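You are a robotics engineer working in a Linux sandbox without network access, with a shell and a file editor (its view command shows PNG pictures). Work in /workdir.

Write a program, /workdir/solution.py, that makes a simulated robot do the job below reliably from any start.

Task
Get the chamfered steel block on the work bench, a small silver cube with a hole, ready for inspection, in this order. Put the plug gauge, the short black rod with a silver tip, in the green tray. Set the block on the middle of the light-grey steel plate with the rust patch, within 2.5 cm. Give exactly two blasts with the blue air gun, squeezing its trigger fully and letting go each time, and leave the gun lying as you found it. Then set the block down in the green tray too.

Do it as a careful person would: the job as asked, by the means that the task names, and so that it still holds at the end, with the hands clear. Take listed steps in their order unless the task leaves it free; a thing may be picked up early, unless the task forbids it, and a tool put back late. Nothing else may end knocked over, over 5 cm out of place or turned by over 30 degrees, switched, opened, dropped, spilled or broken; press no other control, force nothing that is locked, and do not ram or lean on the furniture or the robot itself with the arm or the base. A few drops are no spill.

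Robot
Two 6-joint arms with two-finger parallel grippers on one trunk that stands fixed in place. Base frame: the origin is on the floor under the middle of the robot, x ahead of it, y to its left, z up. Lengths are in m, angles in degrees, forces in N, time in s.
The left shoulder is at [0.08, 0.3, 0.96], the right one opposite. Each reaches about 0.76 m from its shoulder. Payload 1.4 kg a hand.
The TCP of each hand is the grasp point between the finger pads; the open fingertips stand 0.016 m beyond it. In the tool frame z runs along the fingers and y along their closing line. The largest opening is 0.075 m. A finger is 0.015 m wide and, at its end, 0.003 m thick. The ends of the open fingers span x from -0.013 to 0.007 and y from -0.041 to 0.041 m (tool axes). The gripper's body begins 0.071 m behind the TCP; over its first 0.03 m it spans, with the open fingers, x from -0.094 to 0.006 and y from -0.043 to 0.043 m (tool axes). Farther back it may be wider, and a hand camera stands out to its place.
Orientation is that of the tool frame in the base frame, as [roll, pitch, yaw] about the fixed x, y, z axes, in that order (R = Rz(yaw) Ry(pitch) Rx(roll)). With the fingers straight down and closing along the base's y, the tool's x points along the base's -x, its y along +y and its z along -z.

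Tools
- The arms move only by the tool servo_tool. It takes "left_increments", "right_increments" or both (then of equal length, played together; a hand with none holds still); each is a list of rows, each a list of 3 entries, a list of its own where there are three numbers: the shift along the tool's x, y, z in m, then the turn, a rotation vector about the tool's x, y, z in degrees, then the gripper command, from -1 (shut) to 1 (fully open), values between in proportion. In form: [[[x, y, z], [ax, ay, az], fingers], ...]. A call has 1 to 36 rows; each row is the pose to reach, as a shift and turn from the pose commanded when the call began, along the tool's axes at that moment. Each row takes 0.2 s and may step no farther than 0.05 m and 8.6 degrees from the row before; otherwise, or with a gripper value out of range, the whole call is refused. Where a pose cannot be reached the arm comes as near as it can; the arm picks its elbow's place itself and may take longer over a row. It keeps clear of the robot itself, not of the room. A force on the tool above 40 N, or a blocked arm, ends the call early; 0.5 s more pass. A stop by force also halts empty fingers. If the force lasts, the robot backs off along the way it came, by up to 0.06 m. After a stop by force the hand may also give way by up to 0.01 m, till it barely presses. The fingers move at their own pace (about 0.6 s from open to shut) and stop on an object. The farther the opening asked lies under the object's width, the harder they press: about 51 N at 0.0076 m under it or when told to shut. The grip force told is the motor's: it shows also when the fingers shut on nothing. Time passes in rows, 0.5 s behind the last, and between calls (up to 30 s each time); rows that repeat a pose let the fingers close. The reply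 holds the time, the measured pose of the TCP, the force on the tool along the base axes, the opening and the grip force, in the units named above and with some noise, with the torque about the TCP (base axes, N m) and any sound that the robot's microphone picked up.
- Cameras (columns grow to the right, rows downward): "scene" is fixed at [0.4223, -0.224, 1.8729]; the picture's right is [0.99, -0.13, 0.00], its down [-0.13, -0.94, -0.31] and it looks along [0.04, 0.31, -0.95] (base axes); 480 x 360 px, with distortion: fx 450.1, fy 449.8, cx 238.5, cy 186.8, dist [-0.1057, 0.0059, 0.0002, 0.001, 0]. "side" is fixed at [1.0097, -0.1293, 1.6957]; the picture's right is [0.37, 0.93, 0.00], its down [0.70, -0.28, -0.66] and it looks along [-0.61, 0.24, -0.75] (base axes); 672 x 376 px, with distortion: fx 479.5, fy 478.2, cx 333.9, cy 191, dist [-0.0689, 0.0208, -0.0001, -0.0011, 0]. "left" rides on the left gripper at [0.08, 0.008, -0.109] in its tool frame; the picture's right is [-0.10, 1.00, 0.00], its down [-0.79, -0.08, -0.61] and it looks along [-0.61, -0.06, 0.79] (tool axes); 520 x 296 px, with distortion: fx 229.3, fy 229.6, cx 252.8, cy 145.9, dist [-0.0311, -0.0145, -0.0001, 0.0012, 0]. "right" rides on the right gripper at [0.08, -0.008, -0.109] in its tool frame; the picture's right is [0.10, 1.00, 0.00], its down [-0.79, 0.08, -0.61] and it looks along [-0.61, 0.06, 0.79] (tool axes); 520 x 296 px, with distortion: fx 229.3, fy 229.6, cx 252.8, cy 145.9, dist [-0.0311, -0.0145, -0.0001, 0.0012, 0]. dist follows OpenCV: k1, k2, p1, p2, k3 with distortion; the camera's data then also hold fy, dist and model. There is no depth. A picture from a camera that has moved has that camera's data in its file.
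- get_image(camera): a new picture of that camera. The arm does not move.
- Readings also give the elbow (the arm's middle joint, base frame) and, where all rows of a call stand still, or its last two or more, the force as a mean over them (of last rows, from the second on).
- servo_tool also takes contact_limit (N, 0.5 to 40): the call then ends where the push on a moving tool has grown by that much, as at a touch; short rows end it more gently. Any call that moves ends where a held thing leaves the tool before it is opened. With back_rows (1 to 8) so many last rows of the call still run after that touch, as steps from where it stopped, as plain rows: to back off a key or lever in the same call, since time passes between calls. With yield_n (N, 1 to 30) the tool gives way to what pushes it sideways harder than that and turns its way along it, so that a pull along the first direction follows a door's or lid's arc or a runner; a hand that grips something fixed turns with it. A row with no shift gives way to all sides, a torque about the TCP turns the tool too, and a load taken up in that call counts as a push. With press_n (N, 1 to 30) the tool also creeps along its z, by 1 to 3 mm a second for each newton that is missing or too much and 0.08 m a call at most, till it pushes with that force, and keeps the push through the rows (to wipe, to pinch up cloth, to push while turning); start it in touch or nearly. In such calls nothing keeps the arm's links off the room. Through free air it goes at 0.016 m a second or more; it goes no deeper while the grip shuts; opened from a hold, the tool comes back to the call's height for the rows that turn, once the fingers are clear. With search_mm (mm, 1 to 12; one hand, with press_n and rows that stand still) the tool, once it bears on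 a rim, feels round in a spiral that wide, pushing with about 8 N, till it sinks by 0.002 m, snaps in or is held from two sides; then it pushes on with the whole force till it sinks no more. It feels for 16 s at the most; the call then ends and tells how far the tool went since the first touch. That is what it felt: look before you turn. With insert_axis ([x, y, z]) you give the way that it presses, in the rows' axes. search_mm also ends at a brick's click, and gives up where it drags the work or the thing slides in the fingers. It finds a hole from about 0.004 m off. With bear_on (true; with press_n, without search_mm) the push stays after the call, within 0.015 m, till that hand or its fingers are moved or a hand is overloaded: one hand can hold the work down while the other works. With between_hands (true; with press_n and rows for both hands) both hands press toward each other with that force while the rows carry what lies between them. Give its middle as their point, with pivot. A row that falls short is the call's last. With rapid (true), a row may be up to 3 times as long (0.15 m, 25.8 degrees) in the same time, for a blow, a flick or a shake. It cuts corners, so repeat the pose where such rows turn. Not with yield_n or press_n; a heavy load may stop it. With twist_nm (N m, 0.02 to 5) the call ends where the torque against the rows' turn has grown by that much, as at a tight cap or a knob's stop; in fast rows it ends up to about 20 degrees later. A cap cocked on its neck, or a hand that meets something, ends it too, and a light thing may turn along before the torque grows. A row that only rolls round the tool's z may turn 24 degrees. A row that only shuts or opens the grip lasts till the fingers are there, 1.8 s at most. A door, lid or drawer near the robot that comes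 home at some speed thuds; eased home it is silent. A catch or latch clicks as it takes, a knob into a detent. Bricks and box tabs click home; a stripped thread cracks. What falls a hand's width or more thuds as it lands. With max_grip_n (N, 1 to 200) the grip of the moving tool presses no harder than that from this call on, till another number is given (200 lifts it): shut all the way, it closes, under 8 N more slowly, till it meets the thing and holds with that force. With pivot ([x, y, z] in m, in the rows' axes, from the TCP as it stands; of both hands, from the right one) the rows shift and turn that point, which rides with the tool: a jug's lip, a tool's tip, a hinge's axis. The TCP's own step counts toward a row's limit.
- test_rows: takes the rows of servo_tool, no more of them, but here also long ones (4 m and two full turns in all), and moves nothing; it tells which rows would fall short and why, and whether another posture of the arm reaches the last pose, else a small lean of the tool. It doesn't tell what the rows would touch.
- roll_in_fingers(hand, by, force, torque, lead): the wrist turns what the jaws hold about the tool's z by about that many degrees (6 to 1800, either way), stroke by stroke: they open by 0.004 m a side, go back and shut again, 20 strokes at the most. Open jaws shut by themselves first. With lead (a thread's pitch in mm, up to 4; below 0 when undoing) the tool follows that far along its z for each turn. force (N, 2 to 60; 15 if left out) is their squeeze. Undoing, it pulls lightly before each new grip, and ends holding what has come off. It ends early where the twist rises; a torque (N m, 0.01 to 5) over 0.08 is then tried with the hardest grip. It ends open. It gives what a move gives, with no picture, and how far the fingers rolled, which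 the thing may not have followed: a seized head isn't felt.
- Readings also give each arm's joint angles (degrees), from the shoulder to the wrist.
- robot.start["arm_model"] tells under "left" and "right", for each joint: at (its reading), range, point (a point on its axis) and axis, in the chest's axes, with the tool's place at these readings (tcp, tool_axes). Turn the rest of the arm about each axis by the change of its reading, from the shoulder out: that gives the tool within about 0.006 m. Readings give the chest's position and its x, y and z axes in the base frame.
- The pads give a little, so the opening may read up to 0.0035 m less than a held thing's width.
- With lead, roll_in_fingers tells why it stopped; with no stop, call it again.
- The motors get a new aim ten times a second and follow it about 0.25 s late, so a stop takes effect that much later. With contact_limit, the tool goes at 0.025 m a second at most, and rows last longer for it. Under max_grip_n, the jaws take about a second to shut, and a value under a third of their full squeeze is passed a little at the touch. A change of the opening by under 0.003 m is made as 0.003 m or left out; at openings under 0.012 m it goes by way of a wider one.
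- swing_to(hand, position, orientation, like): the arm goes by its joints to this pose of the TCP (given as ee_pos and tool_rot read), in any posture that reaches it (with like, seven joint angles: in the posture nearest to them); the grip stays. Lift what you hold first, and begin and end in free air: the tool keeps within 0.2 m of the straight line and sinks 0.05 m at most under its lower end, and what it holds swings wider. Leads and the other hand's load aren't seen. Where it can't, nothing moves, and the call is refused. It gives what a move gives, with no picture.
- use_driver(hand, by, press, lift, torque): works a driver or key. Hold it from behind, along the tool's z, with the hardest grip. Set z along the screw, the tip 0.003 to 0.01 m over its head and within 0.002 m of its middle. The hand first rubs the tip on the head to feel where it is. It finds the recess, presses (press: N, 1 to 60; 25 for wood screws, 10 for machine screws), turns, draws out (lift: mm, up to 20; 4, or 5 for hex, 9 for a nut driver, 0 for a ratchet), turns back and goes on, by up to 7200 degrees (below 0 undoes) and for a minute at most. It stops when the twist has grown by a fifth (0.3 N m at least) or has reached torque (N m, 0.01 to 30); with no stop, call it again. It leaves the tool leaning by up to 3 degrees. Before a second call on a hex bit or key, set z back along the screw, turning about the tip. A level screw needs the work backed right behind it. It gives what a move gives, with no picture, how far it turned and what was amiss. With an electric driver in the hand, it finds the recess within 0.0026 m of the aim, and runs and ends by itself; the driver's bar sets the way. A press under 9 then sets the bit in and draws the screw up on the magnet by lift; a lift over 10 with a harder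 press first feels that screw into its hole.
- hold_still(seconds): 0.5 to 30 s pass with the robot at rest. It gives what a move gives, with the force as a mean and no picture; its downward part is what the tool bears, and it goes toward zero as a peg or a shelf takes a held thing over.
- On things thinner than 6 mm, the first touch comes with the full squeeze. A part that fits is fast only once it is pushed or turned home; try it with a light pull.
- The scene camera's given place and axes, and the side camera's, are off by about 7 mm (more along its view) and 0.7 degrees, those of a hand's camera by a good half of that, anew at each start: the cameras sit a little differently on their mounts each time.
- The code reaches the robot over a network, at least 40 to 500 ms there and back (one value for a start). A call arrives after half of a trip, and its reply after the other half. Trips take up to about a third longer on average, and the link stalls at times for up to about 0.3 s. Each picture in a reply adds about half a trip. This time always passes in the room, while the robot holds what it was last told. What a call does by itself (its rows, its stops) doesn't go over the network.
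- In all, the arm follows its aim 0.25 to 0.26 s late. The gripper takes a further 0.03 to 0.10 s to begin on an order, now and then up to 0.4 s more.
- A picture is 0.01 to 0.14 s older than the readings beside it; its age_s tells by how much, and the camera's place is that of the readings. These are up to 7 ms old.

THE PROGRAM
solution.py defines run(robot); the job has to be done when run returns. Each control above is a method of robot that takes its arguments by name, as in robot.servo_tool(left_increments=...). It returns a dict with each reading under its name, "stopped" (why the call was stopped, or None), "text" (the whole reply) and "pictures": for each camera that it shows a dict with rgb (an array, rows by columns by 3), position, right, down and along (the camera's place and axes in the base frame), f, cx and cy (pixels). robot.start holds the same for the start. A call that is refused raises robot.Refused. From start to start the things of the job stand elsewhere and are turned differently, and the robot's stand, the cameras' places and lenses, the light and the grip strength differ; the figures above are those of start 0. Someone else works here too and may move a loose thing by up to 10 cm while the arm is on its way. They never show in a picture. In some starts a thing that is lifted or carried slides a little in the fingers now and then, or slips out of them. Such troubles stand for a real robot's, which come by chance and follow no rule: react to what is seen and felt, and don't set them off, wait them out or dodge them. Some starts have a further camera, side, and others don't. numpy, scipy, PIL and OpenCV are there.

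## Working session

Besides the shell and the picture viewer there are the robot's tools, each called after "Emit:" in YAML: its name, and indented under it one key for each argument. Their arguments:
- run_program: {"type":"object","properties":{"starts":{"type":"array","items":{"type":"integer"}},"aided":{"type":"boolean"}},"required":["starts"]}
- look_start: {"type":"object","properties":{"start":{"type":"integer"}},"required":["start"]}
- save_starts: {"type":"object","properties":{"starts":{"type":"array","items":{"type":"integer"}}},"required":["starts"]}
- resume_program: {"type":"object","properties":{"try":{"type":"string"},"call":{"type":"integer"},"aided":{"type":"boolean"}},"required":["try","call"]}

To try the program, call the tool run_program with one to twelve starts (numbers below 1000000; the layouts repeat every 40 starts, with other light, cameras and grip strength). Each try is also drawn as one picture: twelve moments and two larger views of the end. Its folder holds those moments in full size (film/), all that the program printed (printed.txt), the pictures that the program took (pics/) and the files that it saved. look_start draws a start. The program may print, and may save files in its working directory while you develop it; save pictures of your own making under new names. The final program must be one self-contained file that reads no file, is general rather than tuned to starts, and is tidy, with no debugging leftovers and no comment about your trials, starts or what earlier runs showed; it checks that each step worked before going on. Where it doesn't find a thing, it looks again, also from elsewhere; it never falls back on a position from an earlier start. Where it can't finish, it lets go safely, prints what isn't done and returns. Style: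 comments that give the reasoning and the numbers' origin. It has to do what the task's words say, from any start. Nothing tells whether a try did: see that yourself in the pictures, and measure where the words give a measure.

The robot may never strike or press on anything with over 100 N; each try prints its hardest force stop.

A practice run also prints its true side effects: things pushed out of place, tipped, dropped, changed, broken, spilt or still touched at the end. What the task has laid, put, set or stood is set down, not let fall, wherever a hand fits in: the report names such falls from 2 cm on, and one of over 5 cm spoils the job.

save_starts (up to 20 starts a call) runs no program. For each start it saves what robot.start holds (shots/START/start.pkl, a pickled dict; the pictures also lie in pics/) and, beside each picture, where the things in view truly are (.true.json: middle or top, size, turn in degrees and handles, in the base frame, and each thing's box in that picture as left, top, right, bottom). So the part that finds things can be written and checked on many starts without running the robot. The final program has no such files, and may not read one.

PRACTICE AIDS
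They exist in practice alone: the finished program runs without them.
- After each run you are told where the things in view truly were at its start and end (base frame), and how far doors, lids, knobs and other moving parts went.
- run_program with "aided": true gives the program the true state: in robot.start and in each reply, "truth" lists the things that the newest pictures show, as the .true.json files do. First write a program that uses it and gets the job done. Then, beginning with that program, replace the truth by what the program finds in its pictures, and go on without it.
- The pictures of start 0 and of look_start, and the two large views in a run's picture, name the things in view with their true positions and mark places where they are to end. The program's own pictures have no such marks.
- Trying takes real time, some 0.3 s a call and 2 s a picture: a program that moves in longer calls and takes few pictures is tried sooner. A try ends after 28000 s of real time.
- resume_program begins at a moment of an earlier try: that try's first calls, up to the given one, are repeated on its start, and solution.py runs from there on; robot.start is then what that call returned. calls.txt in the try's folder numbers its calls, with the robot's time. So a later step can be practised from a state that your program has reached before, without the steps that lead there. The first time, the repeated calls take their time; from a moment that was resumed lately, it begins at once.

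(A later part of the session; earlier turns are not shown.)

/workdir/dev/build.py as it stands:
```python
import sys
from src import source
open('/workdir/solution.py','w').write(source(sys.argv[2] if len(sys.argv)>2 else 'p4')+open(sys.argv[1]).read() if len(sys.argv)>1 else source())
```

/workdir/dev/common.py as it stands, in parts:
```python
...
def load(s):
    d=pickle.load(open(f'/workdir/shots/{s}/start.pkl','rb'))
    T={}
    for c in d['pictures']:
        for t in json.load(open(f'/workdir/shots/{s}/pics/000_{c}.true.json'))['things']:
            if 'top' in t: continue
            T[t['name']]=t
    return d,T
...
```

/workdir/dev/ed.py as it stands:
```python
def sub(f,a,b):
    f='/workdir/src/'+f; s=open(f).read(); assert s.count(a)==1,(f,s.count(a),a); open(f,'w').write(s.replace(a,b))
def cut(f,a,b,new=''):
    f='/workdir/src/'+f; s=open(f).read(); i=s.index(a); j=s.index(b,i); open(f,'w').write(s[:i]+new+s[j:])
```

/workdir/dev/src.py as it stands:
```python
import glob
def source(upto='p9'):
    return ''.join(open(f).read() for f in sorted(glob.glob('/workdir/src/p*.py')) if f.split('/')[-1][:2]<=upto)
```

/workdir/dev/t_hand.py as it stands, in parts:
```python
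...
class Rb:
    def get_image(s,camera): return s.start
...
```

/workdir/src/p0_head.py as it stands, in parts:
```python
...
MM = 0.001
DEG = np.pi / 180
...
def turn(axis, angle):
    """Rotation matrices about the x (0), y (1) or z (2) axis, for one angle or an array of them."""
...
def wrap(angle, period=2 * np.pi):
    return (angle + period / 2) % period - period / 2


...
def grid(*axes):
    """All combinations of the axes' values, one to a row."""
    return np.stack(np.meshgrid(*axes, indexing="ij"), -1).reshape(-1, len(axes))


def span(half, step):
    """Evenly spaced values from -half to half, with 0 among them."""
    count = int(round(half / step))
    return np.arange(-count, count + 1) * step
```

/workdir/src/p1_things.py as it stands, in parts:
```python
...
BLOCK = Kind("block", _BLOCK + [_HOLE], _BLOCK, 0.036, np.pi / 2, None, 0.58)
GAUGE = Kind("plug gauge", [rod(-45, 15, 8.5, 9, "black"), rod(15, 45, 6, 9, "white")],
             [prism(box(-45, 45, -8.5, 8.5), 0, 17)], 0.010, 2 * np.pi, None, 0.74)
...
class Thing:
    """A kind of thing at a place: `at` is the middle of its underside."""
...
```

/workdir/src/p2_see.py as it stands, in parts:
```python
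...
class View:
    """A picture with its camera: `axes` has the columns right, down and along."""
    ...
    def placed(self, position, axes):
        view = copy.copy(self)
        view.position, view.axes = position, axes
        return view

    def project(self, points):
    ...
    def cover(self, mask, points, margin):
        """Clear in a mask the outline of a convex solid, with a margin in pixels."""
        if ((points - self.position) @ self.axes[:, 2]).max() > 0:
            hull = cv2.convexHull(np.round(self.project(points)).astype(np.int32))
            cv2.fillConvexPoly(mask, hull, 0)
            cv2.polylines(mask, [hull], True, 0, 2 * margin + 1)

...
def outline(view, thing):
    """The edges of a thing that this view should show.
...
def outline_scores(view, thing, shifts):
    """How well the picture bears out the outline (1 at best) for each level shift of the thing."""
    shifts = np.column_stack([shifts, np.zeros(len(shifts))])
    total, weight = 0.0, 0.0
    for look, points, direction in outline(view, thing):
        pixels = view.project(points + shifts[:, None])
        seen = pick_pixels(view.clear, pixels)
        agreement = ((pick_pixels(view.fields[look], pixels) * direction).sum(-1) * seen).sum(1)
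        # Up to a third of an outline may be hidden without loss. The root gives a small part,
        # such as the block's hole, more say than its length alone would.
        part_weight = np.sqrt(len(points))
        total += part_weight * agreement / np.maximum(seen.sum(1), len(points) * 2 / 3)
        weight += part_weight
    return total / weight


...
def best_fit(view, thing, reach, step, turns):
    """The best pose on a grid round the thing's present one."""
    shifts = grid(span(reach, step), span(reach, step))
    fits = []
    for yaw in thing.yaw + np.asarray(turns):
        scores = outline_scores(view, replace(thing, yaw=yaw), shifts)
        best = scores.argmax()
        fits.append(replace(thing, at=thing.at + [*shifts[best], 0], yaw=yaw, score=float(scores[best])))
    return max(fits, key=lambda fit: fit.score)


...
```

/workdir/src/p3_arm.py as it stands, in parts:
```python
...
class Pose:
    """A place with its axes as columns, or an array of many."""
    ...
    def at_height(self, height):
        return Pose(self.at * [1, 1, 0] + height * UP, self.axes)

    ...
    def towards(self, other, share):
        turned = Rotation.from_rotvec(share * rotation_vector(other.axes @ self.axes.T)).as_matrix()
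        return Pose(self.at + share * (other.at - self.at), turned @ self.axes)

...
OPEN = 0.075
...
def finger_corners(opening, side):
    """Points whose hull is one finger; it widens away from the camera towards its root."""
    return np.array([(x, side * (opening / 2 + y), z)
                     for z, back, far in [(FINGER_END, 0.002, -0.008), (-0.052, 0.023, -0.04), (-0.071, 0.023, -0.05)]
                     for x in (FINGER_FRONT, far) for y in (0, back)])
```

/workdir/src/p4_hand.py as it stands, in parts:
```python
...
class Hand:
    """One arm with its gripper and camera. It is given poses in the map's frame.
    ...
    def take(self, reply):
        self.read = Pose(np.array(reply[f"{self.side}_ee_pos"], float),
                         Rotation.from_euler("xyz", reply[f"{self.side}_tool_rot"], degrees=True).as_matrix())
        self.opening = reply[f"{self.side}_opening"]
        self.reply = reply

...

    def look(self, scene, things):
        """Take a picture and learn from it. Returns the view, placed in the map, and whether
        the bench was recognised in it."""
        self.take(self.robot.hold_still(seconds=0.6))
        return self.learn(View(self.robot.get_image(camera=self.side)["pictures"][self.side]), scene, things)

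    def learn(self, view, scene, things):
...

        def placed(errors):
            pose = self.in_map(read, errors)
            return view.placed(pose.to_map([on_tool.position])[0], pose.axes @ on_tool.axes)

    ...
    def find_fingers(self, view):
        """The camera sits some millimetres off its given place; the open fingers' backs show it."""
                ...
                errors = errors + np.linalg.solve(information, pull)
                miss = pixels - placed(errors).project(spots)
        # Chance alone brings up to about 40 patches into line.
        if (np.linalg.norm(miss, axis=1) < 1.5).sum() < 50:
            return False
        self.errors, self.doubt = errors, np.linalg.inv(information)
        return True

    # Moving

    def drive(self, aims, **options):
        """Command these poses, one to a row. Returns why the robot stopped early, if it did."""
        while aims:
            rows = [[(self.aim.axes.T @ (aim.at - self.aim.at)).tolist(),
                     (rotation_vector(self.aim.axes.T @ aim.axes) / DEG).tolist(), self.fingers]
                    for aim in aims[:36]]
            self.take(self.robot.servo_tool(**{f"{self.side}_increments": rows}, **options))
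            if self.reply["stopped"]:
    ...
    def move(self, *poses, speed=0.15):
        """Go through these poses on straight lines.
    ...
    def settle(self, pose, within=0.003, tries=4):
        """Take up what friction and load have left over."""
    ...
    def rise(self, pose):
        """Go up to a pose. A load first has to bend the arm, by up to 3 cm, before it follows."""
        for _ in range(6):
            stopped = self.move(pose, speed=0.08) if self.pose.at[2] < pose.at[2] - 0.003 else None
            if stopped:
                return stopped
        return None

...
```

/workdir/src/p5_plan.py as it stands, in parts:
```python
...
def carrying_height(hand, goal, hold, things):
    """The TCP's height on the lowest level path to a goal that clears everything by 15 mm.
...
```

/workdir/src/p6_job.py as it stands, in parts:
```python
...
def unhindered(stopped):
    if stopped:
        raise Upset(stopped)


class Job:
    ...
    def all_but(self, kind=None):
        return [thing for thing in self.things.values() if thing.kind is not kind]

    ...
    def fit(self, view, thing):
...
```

```bash
cd /workdir; cat > solution.py <<'E'
import pickle
def run(robot):
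    r=robot.get_image(camera='right')
    s=robot.get_image(camera='scene')
    pickle.dump((r,s),open('held.pkl','wb'))
    print([ (t['name'],t.get('centre'),t.get('yaw'),t.get('tilt')) for t in r.get('truth',[]) if 'block' in t['name']], r['right_ee_pos'])
E
```

```text
(no output)
```

Emit:
resume_program:
  try: "026_start22"
  call: 171
  aided: true

```text
start 22: the program crashed; ended at 277 s after 2 calls; force stops 0; side effects: block done is still touched; picture: runs/027_start22/film.png
truly, at the start (base frame, m): plug gauge middle [0.51, 0.0, 0.925], turned 180.0 degrees; green tray middle [0.56, 0.175, 0.914], turned -180.0 degrees; chamfered steel block middle [0.62, -0.126, 0.918], turned -153.0 degrees; steel plate middle [0.51, 0.0, 0.908], turned -90.0 degrees; blue air gun trigger middle [0.536, -0.18, 0.91], turned to -0.0 degrees (shut 0.0, open 14.0); green tray top [0.56, 0.175, 0.902], turned 179.0 degrees; air blow gun middle [0.503, -0.195, 0.911], turned -4.0 degrees; scrap tin middle [0.49, 0.48, 0.93], turned -180.0 degrees; steel slug middle [0.49, 0.499, 0.908], turned -180.0 degrees; wire brush middle [0.58, 0.66, 0.92], turned -100.0 degrees; vice jaw middle [0.738, 0.36, 0.943], slid to 0.0 (shut -0.03, open 0.052)
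truly, at the end (base frame, m): plug gauge middle [0.639, 0.189, 0.912], turned 170.0 degrees; green tray middle [0.56, 0.175, 0.914], turned 180.0 degrees; chamfered steel block middle [0.614, -0.128, 0.933], turned -153.0 degrees; steel plate middle [0.51, 0.0, 0.908], turned -90.0 degrees; blue air gun trigger middle [0.536, -0.18, 0.91], turned to -0.0 degrees (shut 0.0, open 14.0); green tray top [0.56, 0.175, 0.902], turned 179.0 degrees; air blow gun middle [0.503, -0.195, 0.911], turned -4.0 degrees; scrap tin middle [0.49, 0.48, 0.93], turned -180.0 degrees; steel slug middle [0.49, 0.499, 0.908], turned -180.0 degrees; wire brush middle [0.58, 0.66, 0.92], turned -100.0 degrees; vice jaw middle [0.738, 0.36, 0.943], slid to 0.0 (shut -0.03, open 0.052)
truly, parts that move: blue air gun trigger turns from 0 (shut) to 14 (open) degrees: -0 at the start, -0 to -0 on the way, -0 at the end; vice jaw slides from -30 (shut) to 52 (open) mm: 0 at the start, 0 to 0 on the way, 0 at the end; vice crank turns from 0 (shut) to 360 (open) degrees: 0 at the start, 0 to 0 on the way, 0 at the end
Traceback (most recent call last):
  File "solution.py", line 6, in run
    print([ (t['name'],t.get('centre'),t.get('yaw'),t.get('tilt')) for t in r.get('truth',[]) if 'block' in t['name']], r['right_ee_pos'])
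                                                                                                                        ~^^^^^^^^^^^^^^^^
KeyError: 'right_ee_pos'
```

Emit:
resume_program:
  try: "026_start22"
  call: 165
  aided: true

```text
start 22: the program crashed; ended at 271 s after 2 calls; force stops 0; side effects: block done is still touched; picture: runs/028_start22/film.png
truly, at the start (base frame, m): plug gauge middle [0.51, 0.0, 0.925], turned 180.0 degrees; green tray middle [0.56, 0.175, 0.914], turned -180.0 degrees; chamfered steel block middle [0.62, -0.126, 0.918], turned -153.0 degrees; steel plate middle [0.51, 0.0, 0.908], turned -90.0 degrees; blue air gun trigger middle [0.536, -0.18, 0.91], turned to -0.0 degrees (shut 0.0, open 14.0); green tray top [0.56, 0.175, 0.902], turned 179.0 degrees; air blow gun middle [0.503, -0.195, 0.911], turned -4.0 degrees; scrap tin middle [0.49, 0.48, 0.93], turned -180.0 degrees; steel slug middle [0.49, 0.499, 0.908], turned -180.0 degrees; wire brush middle [0.58, 0.66, 0.92], turned -100.0 degrees; vice jaw middle [0.738, 0.36, 0.943], slid to 0.0 (shut -0.03, open 0.052)
truly, at the end (base frame, m): plug gauge middle [0.639, 0.189, 0.912], turned 170.0 degrees; green tray middle [0.56, 0.175, 0.914], turned 180.0 degrees; chamfered steel block middle [0.62, -0.126, 0.918], turned -153.0 degrees; steel plate middle [0.51, 0.0, 0.908], turned -90.0 degrees; blue air gun trigger middle [0.536, -0.18, 0.91], turned to -0.0 degrees (shut 0.0, open 14.0); green tray top [0.56, 0.175, 0.902], turned 179.0 degrees; air blow gun middle [0.503, -0.195, 0.911], turned -4.0 degrees; scrap tin middle [0.49, 0.48, 0.93], turned -180.0 degrees; steel slug middle [0.49, 0.499, 0.908], turned -180.0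 degrees; wire brush middle [0.58, 0.66, 0.92], turned -100.0 degrees; vice jaw middle [0.738, 0.36, 0.943], slid to 0.0 (shut -0.03, open 0.052)
truly, parts that move: blue air gun trigger turns from 0 (shut) to 14 (open) degrees: -0 at the start, -0 to -0 on the way, -0 at the end; vice jaw slides from -30 (shut) to 52 (open) mm: 0 at the start, 0 to 0 on the way, 0 at the end; vice crank turns from 0 (shut) to 360 (open) degrees: 0 at the start, 0 to 0 on the way, 0 at the end
Traceback (most recent call last):
  File "solution.py", line 6, in run
    print([ (t['name'],t.get('centre'),t.get('yaw'),t.get('tilt')) for t in r.get('truth',[]) if 'block' in t['name']], r['right_ee_pos'])
                                                                                                                        ~^^^^^^^^^^^^^^^^
KeyError: 'right_ee_pos'
```

```bash
cd /workdir/runs; ls 027_start22 027_start22/pics | grep -v json | tr '\n' ' '; python3 - <<'E'
import pickle,cv2,numpy as np
ims=[]
for d in ('028_start22','027_start22'):
    r,s=pickle.load(open(d+'/held.pkl','rb'))
    ims.append(cv2.resize(r['pictures']['right']['rgb'][...,::-1],None,fx=1.3,fy=1.3,interpolation=cv2.INTER_CUBIC))
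    print([ t for t in s.get('truth',[]) if 'block' in t['name']])
cv2.imwrite('../dev/o.png',np.hstack(ims))
E
```

```text
027_start22: calls.txt film film.png held.pkl pics printed.txt solution.py  027_start22/pics: 201_right.png 202_scene.png [{'name': 'chamfered steel block', 'centre': [0.62, -0.126, 0.918], 'size': [0.042, 0.042, 0.036], 'yaw': -153.0, 'tilt': 0, 'foot_top_z': [0.9, 0.936]}]
[{'name': 'chamfered steel block', 'centre': [0.614, -0.128, 0.933], 'size': [0.042, 0.042, 0.036], 'yaw': -153.0, 'tilt': 2, 'foot_top_z': [0.914, 0.952]}]
```

View /workdir/dev/o.png

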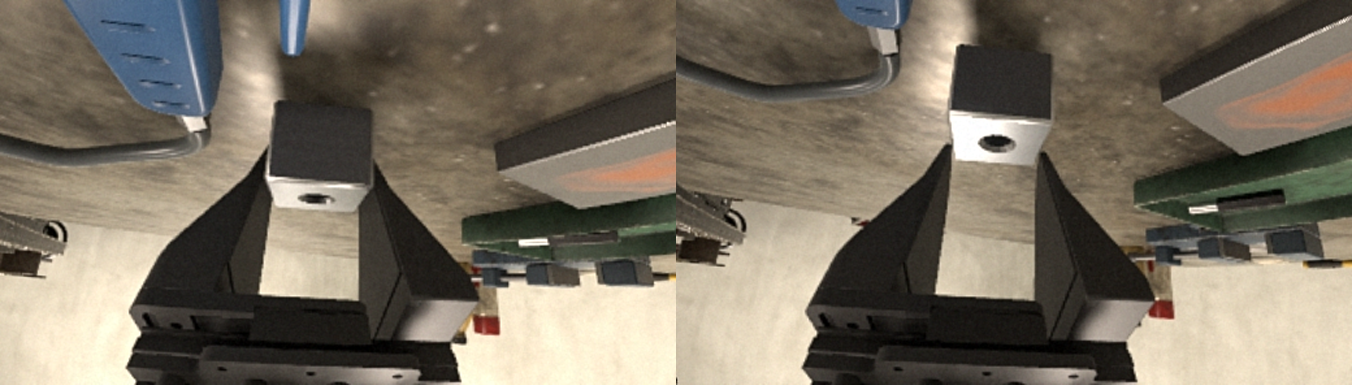

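```bash
cd /workdir/dev; cp -r ../src src_bak2; python3 - <<'E'
from ed import *
# outline scores for shifts in space
sub('p2_see.py','''(1 at best) for each level shift of the thing."""
    shifts = np.column_stack([shifts, np.zeros(len(shifts))])
''','''(1 at best) for each shift of the thing."""
''')
sub('p2_see.py','shifts = grid(span(reach, step), span(reach, step))\n','shifts = grid(span(reach, step), span(reach, step), [0])\n')
sub('p2_see.py','at=thing.at + [*shifts[best], 0], yaw','at=thing.at + shifts[best], yaw')
cut('p4_hand.py','    def look(self, scene, things):','        def placed(errors):','''    def picture(self):
        return View(self.robot.get_image(camera=self.side)["pictures"][self.side])

    def on_tool(self, view):
        """The view placed in the tool's frame, with the gripper marked as being in the way."""
        view = view.placed(self.mount.at + self.mount_shift, self.mount.axes)
        for side in (-1, 1):
            view.cover(view.clear, finger_corners(self.opening, side), 3)
        view.cover(view.clear, grid([0.006, -0.094], [-0.043, 0.043], [-0.1, -0.06]), 3)
        return view

    def look(self, scene, things):
        """Take a picture and learn from it. Returns the view, placed in the map, and whether
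        the bench was recognised in it."""
        self.take(self.robot.hold_still(seconds=0.6))
        view = self.picture()
        axes = view.axes @ self.mount.axes.T
        read = Pose(view.position - axes @ self.mount.at, axes)
        if self.opening > OPEN - 0.003:
            self.find_fingers(view.placed(self.mount.at, self.mount.axes))
        on_tool = self.on_tool(view)

''')
sub('p4_hand.py','''    # Moving
''','''    def as_load(self, thing):
        """A thing just gripped, in the tool's frame; the fingers have squared and centred it."""
        pose = self.pose
        askew = wrap(np.arctan2(*pose.axes[1::-1, 2]) - thing.yaw, min(thing.kind.symmetry, np.pi))
        return Thing(thing.kind, (thing.at - pose.at) @ pose.axes * [1, 0, 1], 0.0,
                     pose.axes.T @ turn(2, thing.yaw + askew) @ thing.lean)

    def hang(self, load):
        """How far a load's lowest corner lies under the TCP."""
        return -(load.vertices @ self.pose.axes[2]).min()

    def find_load(self, load):
        """Where a load is now. It may have slid or swung between the pads since it was gripped."""
        view = self.on_tool(self.picture())
        shifts = grid(span(0.003, 0.001), span(0.032, 0.001), span(0.018, 0.006)) @ view.axes.T
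        fits = []
        for angle in span(30 * DEG, 6 * DEG):
            swung = replace(load, at=turn(1, angle) @ load.at, lean=turn(1, angle) @ load.lean)
            # A slide of 30 mm, or a swing of 30 degrees, has to fit better by 0.1 to be believed.
            scores = outline_scores(view, swung, shifts) - np.linalg.norm(shifts, axis=1) / 0.3 - abs(angle) / 5
            fits.append(replace(swung, at=swung.at + shifts[scores.argmax()], score=scores.max()))
        return max(fits, key=lambda fit: fit.score)

    # Moving
''')
E
cat > held.py <<'E'

# ---- practice harness: save what the hand camera sees of its load
import pickle
_bo=Job.bring_over; _k=[0]; _ca=Job.carry; _cur=[None]
def _carry(j,plan,thing): _cur[0]=thing; return _ca(j,plan,thing)
Job.carry=_carry
def _snap(j,h,load,tag):
    r=j.robot.get_image(camera=h.side); s=j.robot.get_image(camera='scene') if 0 else r
    _k[0]+=1
    tr=[t for t in r.get('truth',[]) if 'centre' in t and t['name'].endswith(load.kind.name)]
    pickle.dump(dict(pic=r['pictures'][h.side],truth=tr,kind=load.kind.name,at=load.at,lean=load.lean,pose=(h.pose.at,h.pose.axes),mount=(h.mount.at,h.mount.axes),shift=h.mount_shift,opening=h.opening,tag=tag),open(f'held{_k[0]:02d}.pkl','wb'))
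def _bring(j,hand,goal,hold,kind):
    load=hand.as_load(_cur[0])
    height = carrying_height(hand, goal, hold, j.all_but(kind))
    unhindered(hand.rise(hand.pose.at_height(height))); _snap(j,hand,load,'up')
    unhindered(hand.move(hand.pose.towards(goal,.6).at_height(height))); _snap(j,hand,load,'mid')
    unhindered(hand.move(goal.at_height(height)))
    unhindered(hand.settle(goal.at_height(height), within=0.012)); _snap(j,hand,load,'end')
Job.bring_over=_bring
def _blow(j): j.blasts=2
Job.blow=_blow
E
cat log.py held.py > e.py; python3 build.py e.py p9; grep -n "learn(" *.py ../src/*.py | head
```

```text
t_hand.py:20:        hv,known=h.learn(View(pic(f)),v,j.all_but()); line=f'{s:2d} {h.side[0]} {known:d}'
t_reg.py:19:            v,ok=h.learn(View(p),scene,things)
```

Emit:
run_program:
  starts: [22,25,26,33,35,38]
  aided: true

```text
start 22: the program ran to its end; ended at 374 s after 245 calls; force stops 0; side effects: none; picture: runs/029_start22/film.png
truly, at the start (base frame, m): plug gauge middle [0.51, 0.0, 0.925], turned 180.0 degrees; green tray middle [0.56, 0.175, 0.914], turned -180.0 degrees; chamfered steel block middle [0.62, -0.126, 0.918], turned -153.0 degrees; steel plate middle [0.51, 0.0, 0.908], turned -90.0 degrees; blue air gun trigger middle [0.536, -0.18, 0.91], turned to -0.0 degrees (shut 0.0, open 14.0); green tray top [0.56, 0.175, 0.902], turned 179.0 degrees; air blow gun middle [0.503, -0.195, 0.911], turned -4.0 degrees; scrap tin middle [0.49, 0.48, 0.93], turned -180.0 degrees; steel slug middle [0.49, 0.499, 0.908], turned -180.0 degrees; wire brush middle [0.58, 0.66, 0.92], turned -100.0 degrees; vice jaw middle [0.738, 0.36, 0.943], slid to 0.0 (shut -0.03, open 0.052)
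truly, at the end (base frame, m): plug gauge middle [0.604, 0.145, 0.912], turned 165.0 degrees; green tray middle [0.563, 0.187, 0.914], turned 177.0 degrees; chamfered steel block middle [0.505, 0.16, 0.922], turned -107.0 degrees; steel plate middle [0.513, -0.015, 0.908], turned -83.0 degrees; blue air gun trigger middle [0.536, -0.18, 0.91], turned to -0.0 degrees (shut 0.0, open 14.0); green tray top [0.563, 0.187, 0.902], turned 176.0 degrees; scrap tin middle [0.49, 0.48, 0.93], turned -180.0 degrees; steel slug middle [0.49, 0.499, 0.908], turned -180.0 degrees; air blow gun middle [0.503, -0.195, 0.911], turned -4.0 degrees; wire brush middle [0.58, 0.66, 0.92], turned -100.0 degrees; vice jaw middle [0.738, 0.36, 0.943], slid to 0.0 (shut -0.03, open 0.052)
truly, parts that move: blue air gun trigger turns from 0 (shut) to 14 (open) degrees: -0 at the start, -0 to -0 on the way, -0 at the end; vice jaw slides from -30 (shut) to 52 (open) mm: 0 at the start, 0 to 0 on the way, 0 at the end; vice crank turns from 0 (shut) to 360 (open) degrees: 0 at the start, 0 to 0 on the way, 0 at the end
Looking again: stopped in row 5 (left hand): the held thing left the tool; the commanded pose is now the measured one
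Looking again: the plug gauge isn't where it was
Looking again: the fingers didn't close on the plug gauge
Looking again: the fingers came down on something
Done: the plug gauge and the block are in the tray, and two blasts were given.

start 25: the program ran to its end; ended at 269 s after 160 calls; force stops 0; side effects: none; picture: runs/029_start25/film.png
truly, at the start (base frame, m): plug gauge middle [0.56, 0.0, 0.925], turned 180.0 degrees; green tray middle [0.595, 0.187, 0.914], turned 179.0 degrees; chamfered steel block middle [0.691, 0.015, 0.918], turned 159.0 degrees; steel plate middle [0.56, 0.0, 0.908], turned -90.0 degrees; blue air gun trigger middle [0.586, -0.18, 0.91], turned to -0.0 degrees (shut 0.0, open 14.0); green tray top [0.595, 0.187, 0.902], turned 178.0 degrees; air blow gun middle [0.553, -0.195, 0.911], turned -4.0 degrees; steel slug middle [0.521, 0.48, 0.908], turned 180.0 degrees; scrap tin middle [0.54, 0.48, 0.93], turned -180.0 degrees; steel slug middle [0.54, 0.499, 0.908], turned -180.0 degrees; steel slug middle [0.559, 0.48, 0.908], turned 180.0 degrees
truly, at the end (base frame, m): plug gauge middle [0.63, 0.234, 0.912], turned 175.0 degrees; green tray middle [0.595, 0.187, 0.914], turned 179.0 degrees; chamfered steel block middle [0.571, 0.16, 0.922], turned 166.0 degrees; steel plate middle [0.56, 0.0, 0.908], turned -90.0 degrees; blue air gun trigger middle [0.586, -0.18, 0.91], turned to -0.0 degrees (shut 0.0, open 14.0); green tray top [0.595, 0.187, 0.902], turned 178.0 degrees; steel slug middle [0.521, 0.48, 0.908], turned 180.0 degrees; scrap tin middle [0.54, 0.48, 0.93], turned -180.0 degrees; steel slug middle [0.54, 0.499, 0.908], turned -180.0 degrees; steel slug middle [0.559, 0.48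, 0.908], turned 180.0 degrees; air blow gun middle [0.553, -0.195, 0.911], turned -4.0 degrees; wire brush middle [0.63, 0.66, 0.92], turned -100.0 degrees
truly, parts that move: blue air gun trigger turns from 0 (shut) to 14 (open) degrees: -0 at the start, -0 to -0 on the way, -0 at the end; vice jaw slides from -30 (shut) to 52 (open) mm: 0 at the start, 0 to 0 on the way, 0 at the end; vice crank turns from 0 (shut) to 360 (open) degrees: 0 at the start, 0 to 0 on the way, 0 at the end
Looking again: the plug gauge isn't where it was
Done: the plug gauge and the block are in the tray, and two blasts were given.

start 26: the program ran to its end; ended at 177 s after 122 calls; force stops 0; side effects: none; picture: runs/029_start26/film.png
truly, at the start (base frame, m): plug gauge middle [0.51, -0.05, 0.925], turned 180.0 degrees; green tray middle [0.551, 0.146, 0.914], turned 1.0 degrees; chamfered steel block middle [0.671, -0.196, 0.918], turned 120.0 degrees; steel plate middle [0.51, -0.05, 0.908], turned -90.0 degrees; blue air gun trigger middle [0.547, -0.245, 0.91], turned to -0.0 degrees (shut 0.0, open 14.0); green tray top [0.551, 0.146, 0.902], turned 0.0 degrees; steel slug middle [0.471, 0.43, 0.908], turned 180.0 degrees; steel slug middle [0.49, 0.411, 0.908], turned 180.0 degrees; scrap tin middle [0.49, 0.43, 0.93], turned -180.0 degrees; steel slug middle [0.49, 0.449, 0.908], turned -180.0 degrees; steel slug middle [0.509, 0.43, 0.908], turned 180.0 degrees; air blow gun middle [0.511, -0.243, 0.911], turned -30.0 degrees; wire brush middle [0.58, 0.61, 0.92], turned -100.0 degrees; vice jaw middle [0.738, 0.31, 0.943], slid to 0.0 (shut -0.03, open 0.052)
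truly, at the end (base frame, m): plug gauge middle [0.603, 0.103, 0.912], turned 169.0 degrees; green tray middle [0.551, 0.146, 0.914], turned 1.0 degrees; chamfered steel block middle [0.492, 0.11, 0.922], turned 156.0 degrees; steel plate middle [0.51, -0.05, 0.908], turned -90.0 degrees; blue air gun trigger middle [0.547, -0.245, 0.91], turned to -0.0 degrees (shut 0.0, open 14.0); green tray top [0.551, 0.146, 0.902], turned 0.0 degrees; steel slug middle [0.471, 0.43, 0.908], turned 180.0 degrees; scrap tin middle [0.49, 0.43, 0.93], turned -180.0 degrees; steel slug middle [0.49, 0.411, 0.908], turned 180.0 degrees; steel slug middle [0.49, 0.449, 0.908], turned -180.0 degrees; steel slug middle [0.509, 0.43, 0.908], turned 180.0 degrees; air blow gun middle [0.511, -0.243, 0.911], turned -30.0 degrees; wire brush middle [0.58, 0.61, 0.92], turned -100.0 degrees; vice jaw middle [0.738, 0.31, 0.943], slid to 0.0 (shut -0.03, open 0.052)
truly, parts that move: blue air gun trigger turns from 0 (shut) to 14 (open) degrees: -0 at the start, -0 to -0 on the way, -0 at the end; vice jaw slides from -30 (shut) to 52 (open) mm: 0 at the start, 0 to 0 on the way, 0 at the end; vice crank turns from 0 (shut) to 360 (open) degrees: 0 at the start, 0 to 0 on the way, 0 at the end
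Done: the plug gauge and the block are in the tray, and two blasts were given.

start 33: the program ran to its end; ended at 253 s after 137 calls; force stops 0; side effects: none; picture: runs/029_start33/film.png
truly, at the start (base frame, m): plug gauge middle [0.51, -0.05, 0.925], turned 180.0 degrees; green tray middle [0.557, 0.155, 0.914], turned -3.0 degrees; chamfered steel block middle [0.677, -0.096, 0.918], turned -170.0 degrees; steel plate middle [0.51, -0.05, 0.908], turned -90.0 degrees; blue air gun trigger middle [0.536, -0.23, 0.91], turned to -0.0 degrees (shut 0.0, open 14.0); green tray top [0.557, 0.155, 0.902], turned -4.0 degrees; steel slug middle [0.471, 0.43, 0.908], turned 180.0 degrees; scrap tin middle [0.49, 0.43, 0.93], turned -180.0 degrees; steel slug middle [0.49, 0.449, 0.908], turned -180.0 degrees; steel slug middle [0.509, 0.43, 0.908], turned 180.0 degrees; air blow gun middle [0.503, -0.245, 0.911], turned -4.0 degrees; wire brush middle [0.58, 0.61, 0.92], turned -100.0 degrees; vice jaw middle [0.738, 0.31, 0.943], slid to 0.0 (shut -0.03, open 0.052)
truly, at the end (base frame, m): plug gauge middle [0.605, 0.191, 0.912], turned 167.0 degrees; green tray middle [0.557, 0.155, 0.914], turned -3.0 degrees; chamfered steel block middle [0.526, 0.122, 0.922], turned -112.0 degrees; steel plate middle [0.51, -0.05, 0.908], turned -90.0 degrees; blue air gun trigger middle [0.536, -0.23, 0.91], turned to -0.0 degrees (shut 0.0, open 14.0); green tray top [0.557, 0.155, 0.902], turned -4.0 degrees; steel slug middle [0.471, 0.43, 0.908], turned 180.0 degrees; scrap tin middle [0.49, 0.43, 0.93], turned -180.0 degrees; steel slug middle [0.49, 0.449, 0.908], turned -180.0 degrees; steel slug middle [0.509, 0.43, 0.908],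 turned 180.0 degrees; air blow gun middle [0.503, -0.245, 0.911], turned -4.0 degrees; wire brush middle [0.58, 0.61, 0.92], turned -100.0 degrees; vice jaw middle [0.738, 0.31, 0.943], slid to 0.0 (shut -0.03, open 0.052)
truly, parts that move: blue air gun trigger turns from 0 (shut) to 14 (open) degrees: -0 at the start, -0 to -0 on the way, -0 at the end; vice jaw slides from -30 (shut) to 52 (open) mm: 0 at the start, 0 to 0 on the way, 0 at the end; vice crank turns from 0 (shut) to 360 (open) degrees: 0 at the start, 0 to 0 on the way, 0 at the end
Looking again: the block isn't where it was
Done: the plug gauge and the block are in the tray, and two blasts were given.

start 35: the program ran to its end; ended at 193 s after 126 calls; force stops 0; side effects: none; picture: runs/029_start35/film.png
truly, at the start (base frame, m): plug gauge middle [0.56, -0.05, 0.925], turned 180.0 degrees; green tray middle [0.6, 0.152, 0.914], turned -16.0 degrees; chamfered steel block middle [0.702, -0.126, 0.918], turned 4.0 degrees; steel plate middle [0.56, -0.05, 0.908], turned -90.0 degrees; blue air gun trigger middle [0.586, -0.23, 0.91], turned to -0.0 degrees (shut 0.0, open 14.0); green tray top [0.6, 0.152, 0.902], turned -17.0 degrees; steel slug middle [0.521, 0.43, 0.908], turned 180.0 degrees; scrap tin middle [0.54, 0.43, 0.93], turned -180.0 degrees; steel slug middle [0.54, 0.449, 0.908], turned -180.0 degrees; air blow gun middle [0.553, -0.245, 0.911], turned -4.0 degrees; wire brush middle [0.63, 0.61, 0.92], turned -100.0 degrees; vice jaw middle [0.788, 0.31, 0.943], slid to 0.0 (shut -0.03, open 0.052)
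truly, at the end (base frame, m): plug gauge middle [0.668, 0.171, 0.912], turned -173.0 degrees; green tray middle [0.6, 0.152, 0.914], turned -16.0 degrees; chamfered steel block middle [0.572, 0.131, 0.922], turned 72.0 degrees; steel plate middle [0.56, -0.05, 0.908], turned -90.0 degrees; blue air gun trigger middle [0.586, -0.23, 0.91], turned to -0.0 degrees (shut 0.0, open 14.0); green tray top [0.6, 0.152, 0.902], turned -17.0 degrees; steel slug middle [0.521, 0.43, 0.908], turned 180.0 degrees; scrap tin middle [0.54, 0.43, 0.93], turned -180.0 degrees; steel slug middle [0.54, 0.449, 0.908], turned -180.0 degrees; air blow gun middle [0.553, -0.245, 0.911], turned -4.0 degrees; wire brush middle [0.63, 0.61, 0.92], turned -100.0 degrees
truly, parts that move: blue air gun trigger turns from 0 (shut) to 14 (open) degrees: -0 at the start, -0 to -0 on the way, -0 at the end; vice jaw slides from -30 (shut) to 52 (open) mm: 0 at the start, 0 to 0 on the way, 0 at the end; vice crank turns from 0 (shut) to 360 (open) degrees: 0 at the start, 0 to 0 on the way, 0 at the end; left bench drawer slides from 0 (shut) to 360 (open) mm: 0 at the start, 0 to 0 on the way, 0 at the end
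Done: the plug gauge and the block are in the tray, and two blasts were given.

start 38: the program ran to its end; ended at 171 s after 127 calls; force stops 0; side effects: none; picture: runs/029_start38/film.png
truly, at the start (base frame, m): plug gauge middle [0.56, 0.05, 0.925], turned 180.0 degrees; green tray middle [0.552, 0.332, 0.914], turned 96.0 degrees; chamfered steel block middle [0.724, -0.149, 0.918], turned -85.0 degrees; steel plate middle [0.56, 0.05, 0.908], turned -90.0 degrees; blue air gun trigger middle [0.584, -0.129, 0.91], turned to -0.0 degrees (shut 0.0, open 14.0); green tray top [0.552, 0.332, 0.902], turned 95.0 degrees; air blow gun middle [0.552, -0.145, 0.911], turned -1.0 degrees; steel slug middle [0.521, 0.53, 0.908], turned 180.0 degrees; scrap tin middle [0.54, 0.53, 0.93], turned -180.0 degrees; steel slug middle [0.54, 0.549, 0.908], turned -180.0 degrees; steel slug middle [0.559, 0.53, 0.908], turned 180.0 degrees
truly, at the end (base frame, m): plug gauge middle [0.568, 0.369, 0.912], turned -171.0 degrees; green tray middle [0.552, 0.332, 0.914], turned 96.0 degrees; chamfered steel block middle [0.533, 0.266, 0.922], turned -2.0 degrees; steel plate middle [0.56, 0.05, 0.908], turned -90.0 degrees; blue air gun trigger middle [0.563, -0.14, 0.91], turned to -0.0 degrees (shut 0.0, open 14.0); green tray top [0.552, 0.332, 0.902], turned 95.0 degrees; steel slug middle [0.521, 0.53, 0.908], turned 180.0 degrees; scrap tin middle [0.54, 0.53, 0.93], turned -180.0 degrees; steel slug middle [0.54, 0.549, 0.908], turned -180.0 degrees; steel slug middle [0.559, 0.53, 0.908], turned 180.0 degrees; air blow gun middle [0.528, -0.149, 0.911], turned -13.0 degrees; wire brush middle [0.63, 0.71, 0.92], turned -100.0 degrees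; vice jaw middle [0.788, 0.41, 0.943], slid to 0.0 (shut -0.03, open 0.052)
truly, parts that move: blue air gun trigger turns from 0 (shut) to 14 (open) degrees: -0 at the start, -0 to -0 on the way, -0 at the end; vice jaw slides from -30 (shut) to 52 (open) mm: 0 at the start, 0 to 0 on the way, 0 at the end; vice crank turns from 0 (shut) to 360 (open) degrees: 0 at the start, 0 to 0 on the way, 0 at the end
Done: the plug gauge and the block are in the tray, and two blasts were given.
```

```bash
cd /workdir/dev; cat > t_load.py <<'E'
import sys,glob,pickle,time
from src import source
exec(source('p9'))
np.set_printoptions(suppress=True,linewidth=200)
ims=[]; res={}
for f in sorted(glob.glob(sys.argv[1])):
    d=pickle.load(open(f,'rb')); h=Hand.__new__(Hand)
    h.mount=Pose(*d['mount']); h.mount_shift=d['shift']; h.opening=d['opening']; P=Pose(*d['pose'])
    Hand.pose=property(lambda s:P); h.picture=lambda:View(d['pic'])
    k=BLOCK if d['kind']=='block' else GAUGE
    load=Thing(k,d['at'],0.0,d['lean']); t0=time.time(); fit=h.find_load(load); dt=time.time()-t0
    true=(P.at[2]-d['truth'][0]['foot_top_z'][0]) if d['truth'] else np.nan
    o=f"{f[9:-4].replace('/held','')[4:]:16s} {k.name[0]} t{np.arccos(-P.axes[2,2])/DEG:.0f} hang {h.hang(load)*1000:.0f} fit {h.hang(fit)*1000:.0f} true {true*1000:.0f} s{fit.score:.2f} |"
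    # pretend that it was gripped higher up or swung
    for up,ang in [(12,0),(26,0),(0,18),(5,-18)] if k is BLOCK else [(5,0),(0,15),(0,-15),(0,26)]:
        R=turn(1,ang*DEG); l2=replace(load,at=R@load.at+P.axes[2]*up*MM,lean=R@load.lean)
        e=(h.hang(h.find_load(l2))-h.hang(fit))*1000; o+=f' {e:.0f}'; res.setdefault((k.name,up,ang),[]).append(e)
    res.setdefault((k.name,'plain'),[]).append((h.hang(fit)-h.hang(load))*1000)
    if d['tag']=='mid' or abs(h.hang(fit)-h.hang(load))>.005:
        print(o,f'{dt:.1f}s')
        v=h.on_tool(View(d['pic'])); im=v.rgb[...,::-1].copy()
        for t,c in((load,(0,255,0)),(fit,(0,0,255))):
            for _,pts,_ in outline(v,t):
                for q in v.project(pts): cv2.circle(im,np.round(q).astype(int),0,c)
        ims.append(im[0:220,160:350])
for k,v in res.items(): print(k,len(v),np.percentile(v,[0,10,50,90,100]).round())
while len(ims)%7: ims.append(ims[0]*0)
cv2.imwrite('o.png',np.vstack([np.hstack(ims[i:i+7]) for i in range(0,len(ims),7)]))
E
python3 t_load.py '../runs/029*/held*.pkl'
```

```text
tart2201         p t30 hang 21 fit 30 true 22 s0.62 | -11 -5 -5 -3 0.3s
tart2202         p t30 hang 19 fit 31 true 23 s0.64 | -1 -8 5 -4 0.2s
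tart2203         p t30 hang 19 fit 18 true 24 s0.60 | 2 -1 17 33 0.2s
tart2204         p t31 hang 19 fit 25 true 22 s0.52 | 2 -5 11 -2 0.2s
tart2206         b t36 hang 28 fit 32 true 33 s0.62 | 0 1 -1 -0 0.3s
tart2209         b t35 hang 25 fit 27 true 26 s0.50 | 0 -1 2 0 0.4s
tart2502         p t35 hang 21 fit 21 true 25 s0.74 | -1 4 4 18 0.2s
tart2505         b t60 hang 32 fit 30 true 70 s0.49 | 0 -1 -0 -1 0.4s
tart2508         b t40 hang 26 fit 25 true 27 s0.44 | -1 -0 8 0 0.3s
tart2601         p t35 hang 19 fit 30 true 19 s0.63 | -1 -5 -5 31 0.2s
tart2602         p t33 hang 20 fit 24 true 25 s0.58 | -0 5 5 6 0.2s
tart2605         b t44 hang 26 fit 33 true 29 s0.45 | -0 -4 0 0 0.3s
tart2608         b t36 hang 27 fit 34 true 32 s0.61 | 0 1 -0 -0 0.3s
tart2609         b t36 hang 26 fit 34 true 32 s0.64 | 0 1 0 -0 0.3s
tart3302         p t39 hang 20 fit 20 true 17 s0.57 | -1 4 4 6 0.2s
tart3305         b t49 hang 27 fit 28 true 31 s0.44 | 0 0 1 -0 0.3s
tart3308         b t41 hang 28 fit 21 true 28 s0.41 | 0 9 6 2 0.3s
tart3502         p t43 hang 20 fit 17 true 20 s0.56 | 1 23 3 34 0.2s
tart3505         b t53 hang 29 fit 28 true 31 s0.46 | 0 0 0 1 0.3s
tart3508         b t44 hang 27 fit 28 true 33 s0.36 | 2 0 6 -1 0.4s
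tart3802         p t36 hang 22 fit 21 true 22 s0.58 | -0 23 23 23 0.2s
tart3805         b t54 hang 27 fit 26 true 43 s0.46 | 1 -0 -0 0 0.4s
tart3808         b t36 hang 25 fit 27 true 25 s0.58 | 0 1 -0 0 0.3s
('plug gauge', 5, 0) 19 [-11.  -1.  -0.   2.   3.]
('plug gauge', 0, 15) 19 [-8. -5.  4. 25. 33.]
('plug gauge', 0, -15) 19 [-5.  2.  5. 12. 23.]
('plug gauge', 0, 26) 19 [-4. -2. 12. 33. 34.]
('plug gauge', 'plain') 19 [-3. -2.  0. 10. 12.]
('block', 12, 0) 36 [-2. -1.  0.  1. 12.]
('block', 26, 0) 36 [-4. -2.  0.  2.  9.]
('block', 0, 18) 36 [-1. -0.  0.  8. 12.]
('block', 5, -18) 36 [-5. -1.  0.  2. 13.]
('block', 'plain') 36 [-7. -2.  1.  4.  7.]
```

View /workdir/dev/o.png

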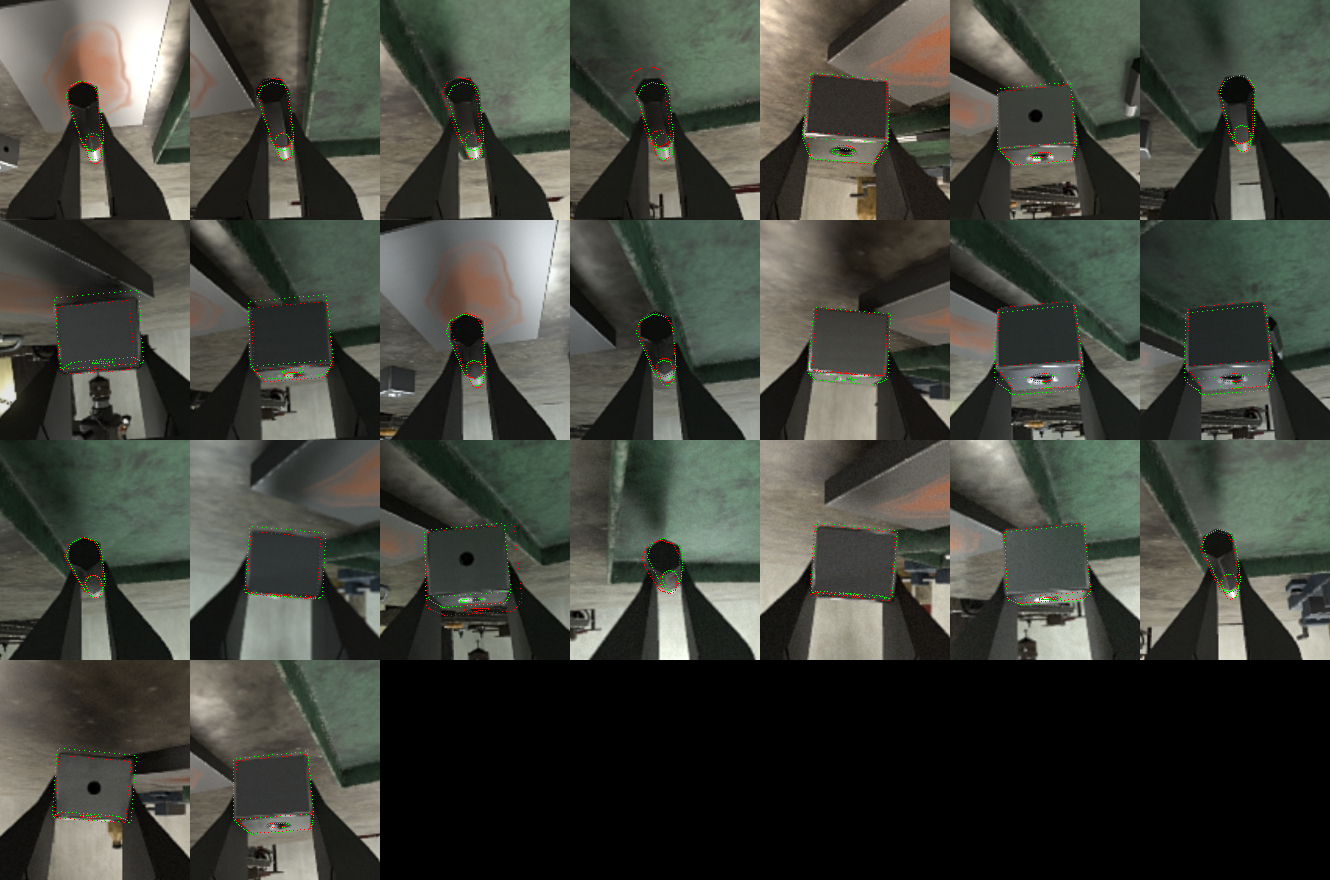

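```bash
cd /workdir/dev; cat > t_load2.py <<'E'
import sys,glob,pickle,time
from src import source
exec(source('p9'))
np.set_printoptions(suppress=True,linewidth=200)
def find(view,load,angles,pen):
    shifts = grid(span(0.003, 0.001), span(0.032, 0.001), span(0.012, 0.006)) @ view.axes.T
    fits=[]
    for angle in angles:
        swung = replace(load, at=turn(1, angle) @ load.at, lean=turn(1, angle) @ load.lean)
        scores = outline_scores(view, swung, shifts) - np.linalg.norm(shifts, axis=1) / 0.3 - abs(angle) *pen
        fits.append(replace(swung, at=swung.at + shifts[scores.argmax()], score=scores.max()))
    return max(fits, key=lambda fit: fit.score)
D=[pickle.load(open(f,'rb')) for f in sorted(glob.glob('../runs/029*/held*.pkl'))]
for name,angles,pen in [('swing',span(30*DEG,6*DEG),.2),('swing',span(30*DEG,10*DEG),.4),('none',[0],0)]:
  res={}
  for d in D:
    h=Hand.__new__(Hand); h.mount=Pose(*d['mount']); h.mount_shift=d['shift']; h.opening=d['opening']; P=Pose(*d['pose'])
    Hand.pose=property(lambda s:P); v=h.on_tool(View(d['pic']))
    k=BLOCK if d['kind']=='block' else GAUGE
    if d['tag']=='up':
        load=Thing(k,d['at'],0.0,d['lean']); base=find(v,load,[0],0); res.setdefault((k.name,'base'),[]).append(1000*(h.hang(base)-h.hang(load))); continue
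    res.setdefault((k.name,'still'),[]).append(1000*(h.hang(find(v,base,angles,pen))-h.hang(base)))
    for up,ang in [(12,0),(26,0),(0,18)] if k is BLOCK else [(5,0),(0,15),(0,-15),(0,26)]:
        R=turn(1,ang*DEG); l2=replace(base,at=R@base.at+P.axes[2]*up*MM,lean=R@base.lean)
        res.setdefault((k.name,up,ang),[]).append((h.hang(find(v,l2,angles,pen))-h.hang(base))*1000)
  print(name,pen)
  for k,v in res.items(): print('  ',k,len(v),np.percentile(v,[0,10,50,90,100]).round())
E
python3 t_load2.py; grep -E 'PLAN|DRAG|SURVEY|!!' ../runs/029_start38/log.txt | sed 's/plate \[[^|]*| tray[^|]*|//' | cut -c1-150
```

```text
swing 0.2
   ('plug gauge', 'base') 7 [-3. -2.  0.  2.  2.]
   ('plug gauge', 'still') 12 [-3. -1.  0.  3.  5.]
   ('plug gauge', 5, 0) 12 [-1. -1. -0.  2.  6.]
   ('plug gauge', 0, 15) 12 [-4. -1.  4. 21. 31.]
   ('plug gauge', 0, -15) 12 [ 3.  4.  5. 15. 22.]
   ('plug gauge', 0, 26) 12 [-5.  1.  8. 30. 32.]
   ('block', 'base') 12 [-7. -4.  1.  4.  4.]
   ('block', 'still') 24 [-2. -2.  1.  6.  8.]
   ('block', 12, 0) 24 [-9. -2.  0.  5.  6.]
   ('block', 26, 0) 24 [-2. -2.  1.  5.  8.]
   ('block', 0, 18) 24 [-4. -1.  2.  7. 12.]
swing 0.4
   ('plug gauge', 'base') 7 [-3. -2.  0.  2.  2.]
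   ('plug gauge', 'still') 12 [-3. -1.  0.  2.  3.]
   ('plug gauge', 5, 0) 12 [-1. -1. -1.  2.  2.]
   ('plug gauge', 0, 15) 12 [ 3. 12. 20. 25. 31.]
   ('plug gauge', 0, -15) 12 [ 1.  3.  8. 13. 15.]
   ('plug gauge', 0, 26) 12 [ 8. 11. 23. 31. 37.]
   ('block', 'base') 12 [-7. -4.  1.  4.  4.]
   ('block', 'still') 24 [-2. -2.  0.  5.  8.]
   ('block', 12, 0) 24 [-9. -2.  0.  4.  7.]
   ('block', 26, 0) 24 [-3. -2.  1.  4.  6.]
   ('block', 0, 18) 24 [-4. -1.  3. 10. 18.]
none 0
   ('plug gauge', 'base') 7 [-3. -2.  0.  2.  2.]
   ('plug gauge', 'still') 12 [-3. -1.  0.  2.  3.]
   ('plug gauge', 5, 0) 12 [-1. -1. -1.  2.  2.]
   ('plug gauge', 0, 15) 12 [15. 16. 22. 25. 26.]
   ('plug gauge', 0, -15) 12 [ 2.  4.  8. 17. 21.]
   ('plug gauge', 0, 26) 12 [23. 26. 33. 39. 47.]
   ('block', 'base') 12 [-7. -4.  1.  4.  4.]
   ('block', 'still') 24 [-2. -2.  0.  5.  8.]
   ('block', 12, 0) 24 [-9. -2.  0.  4.  7.]
   ('block', 26, 0) 24 [-39.  -2.   1.   4.   6.]
   ('block', 0, 18) 24 [-4.  5. 11. 16. 20.]
SURVEY  air gun [ 551. -125.  900.] 358 s0.76 | plug gauge [556.  68. 916.] -1 s0.83 | block [ 719. -131.  900.] 4 s0.84
PLAN block tray left cost 1.2 tilt 35 grasp [-4.  2. 26.] spot [-60.  30.   4.] swing 23 open 75
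PLAN plug gauge tray left cost 1.6 tilt 35 grasp [-18.   0.  19.] spot [ 30. -15.   4.] swing 10 open 55
SURVEY  air gun [ 551. -125.  900.] 358 s0.76 | plug gauge [563. 386. 904.] 8 s0.91 | block [ 719. -131.  900.] 4 s0.84
PLAN block plate right cost 5.2 tilt 55 grasp [-9. -2. 30.] spot [ 0.  0. 16.] swing 55 open 75
SURVEY  air gun [ 526. -131.  900.] 346 s0.76 | plug gauge [563. 386. 904.] 8 s0.90 | block [557.  68. 916.] 68 s0.82
SURVEY  air gun [ 525. -132.  900.] 347 s0.77 | plug gauge [562. 386. 904.] 8 s0.91 | block [556.  69. 916.] 64 s0.82
PLAN block tray left cost 1.1 tilt 35 grasp [-4.  2. 26.] spot [-60.  30.   4.] swing 24 open 75
SURVEY  air gun [ 525. -132.  900.] 347 s0.77 | plug gauge [562. 386. 904.] 8 s0.91 | block [528. 284. 904.] 90 s0.79
```

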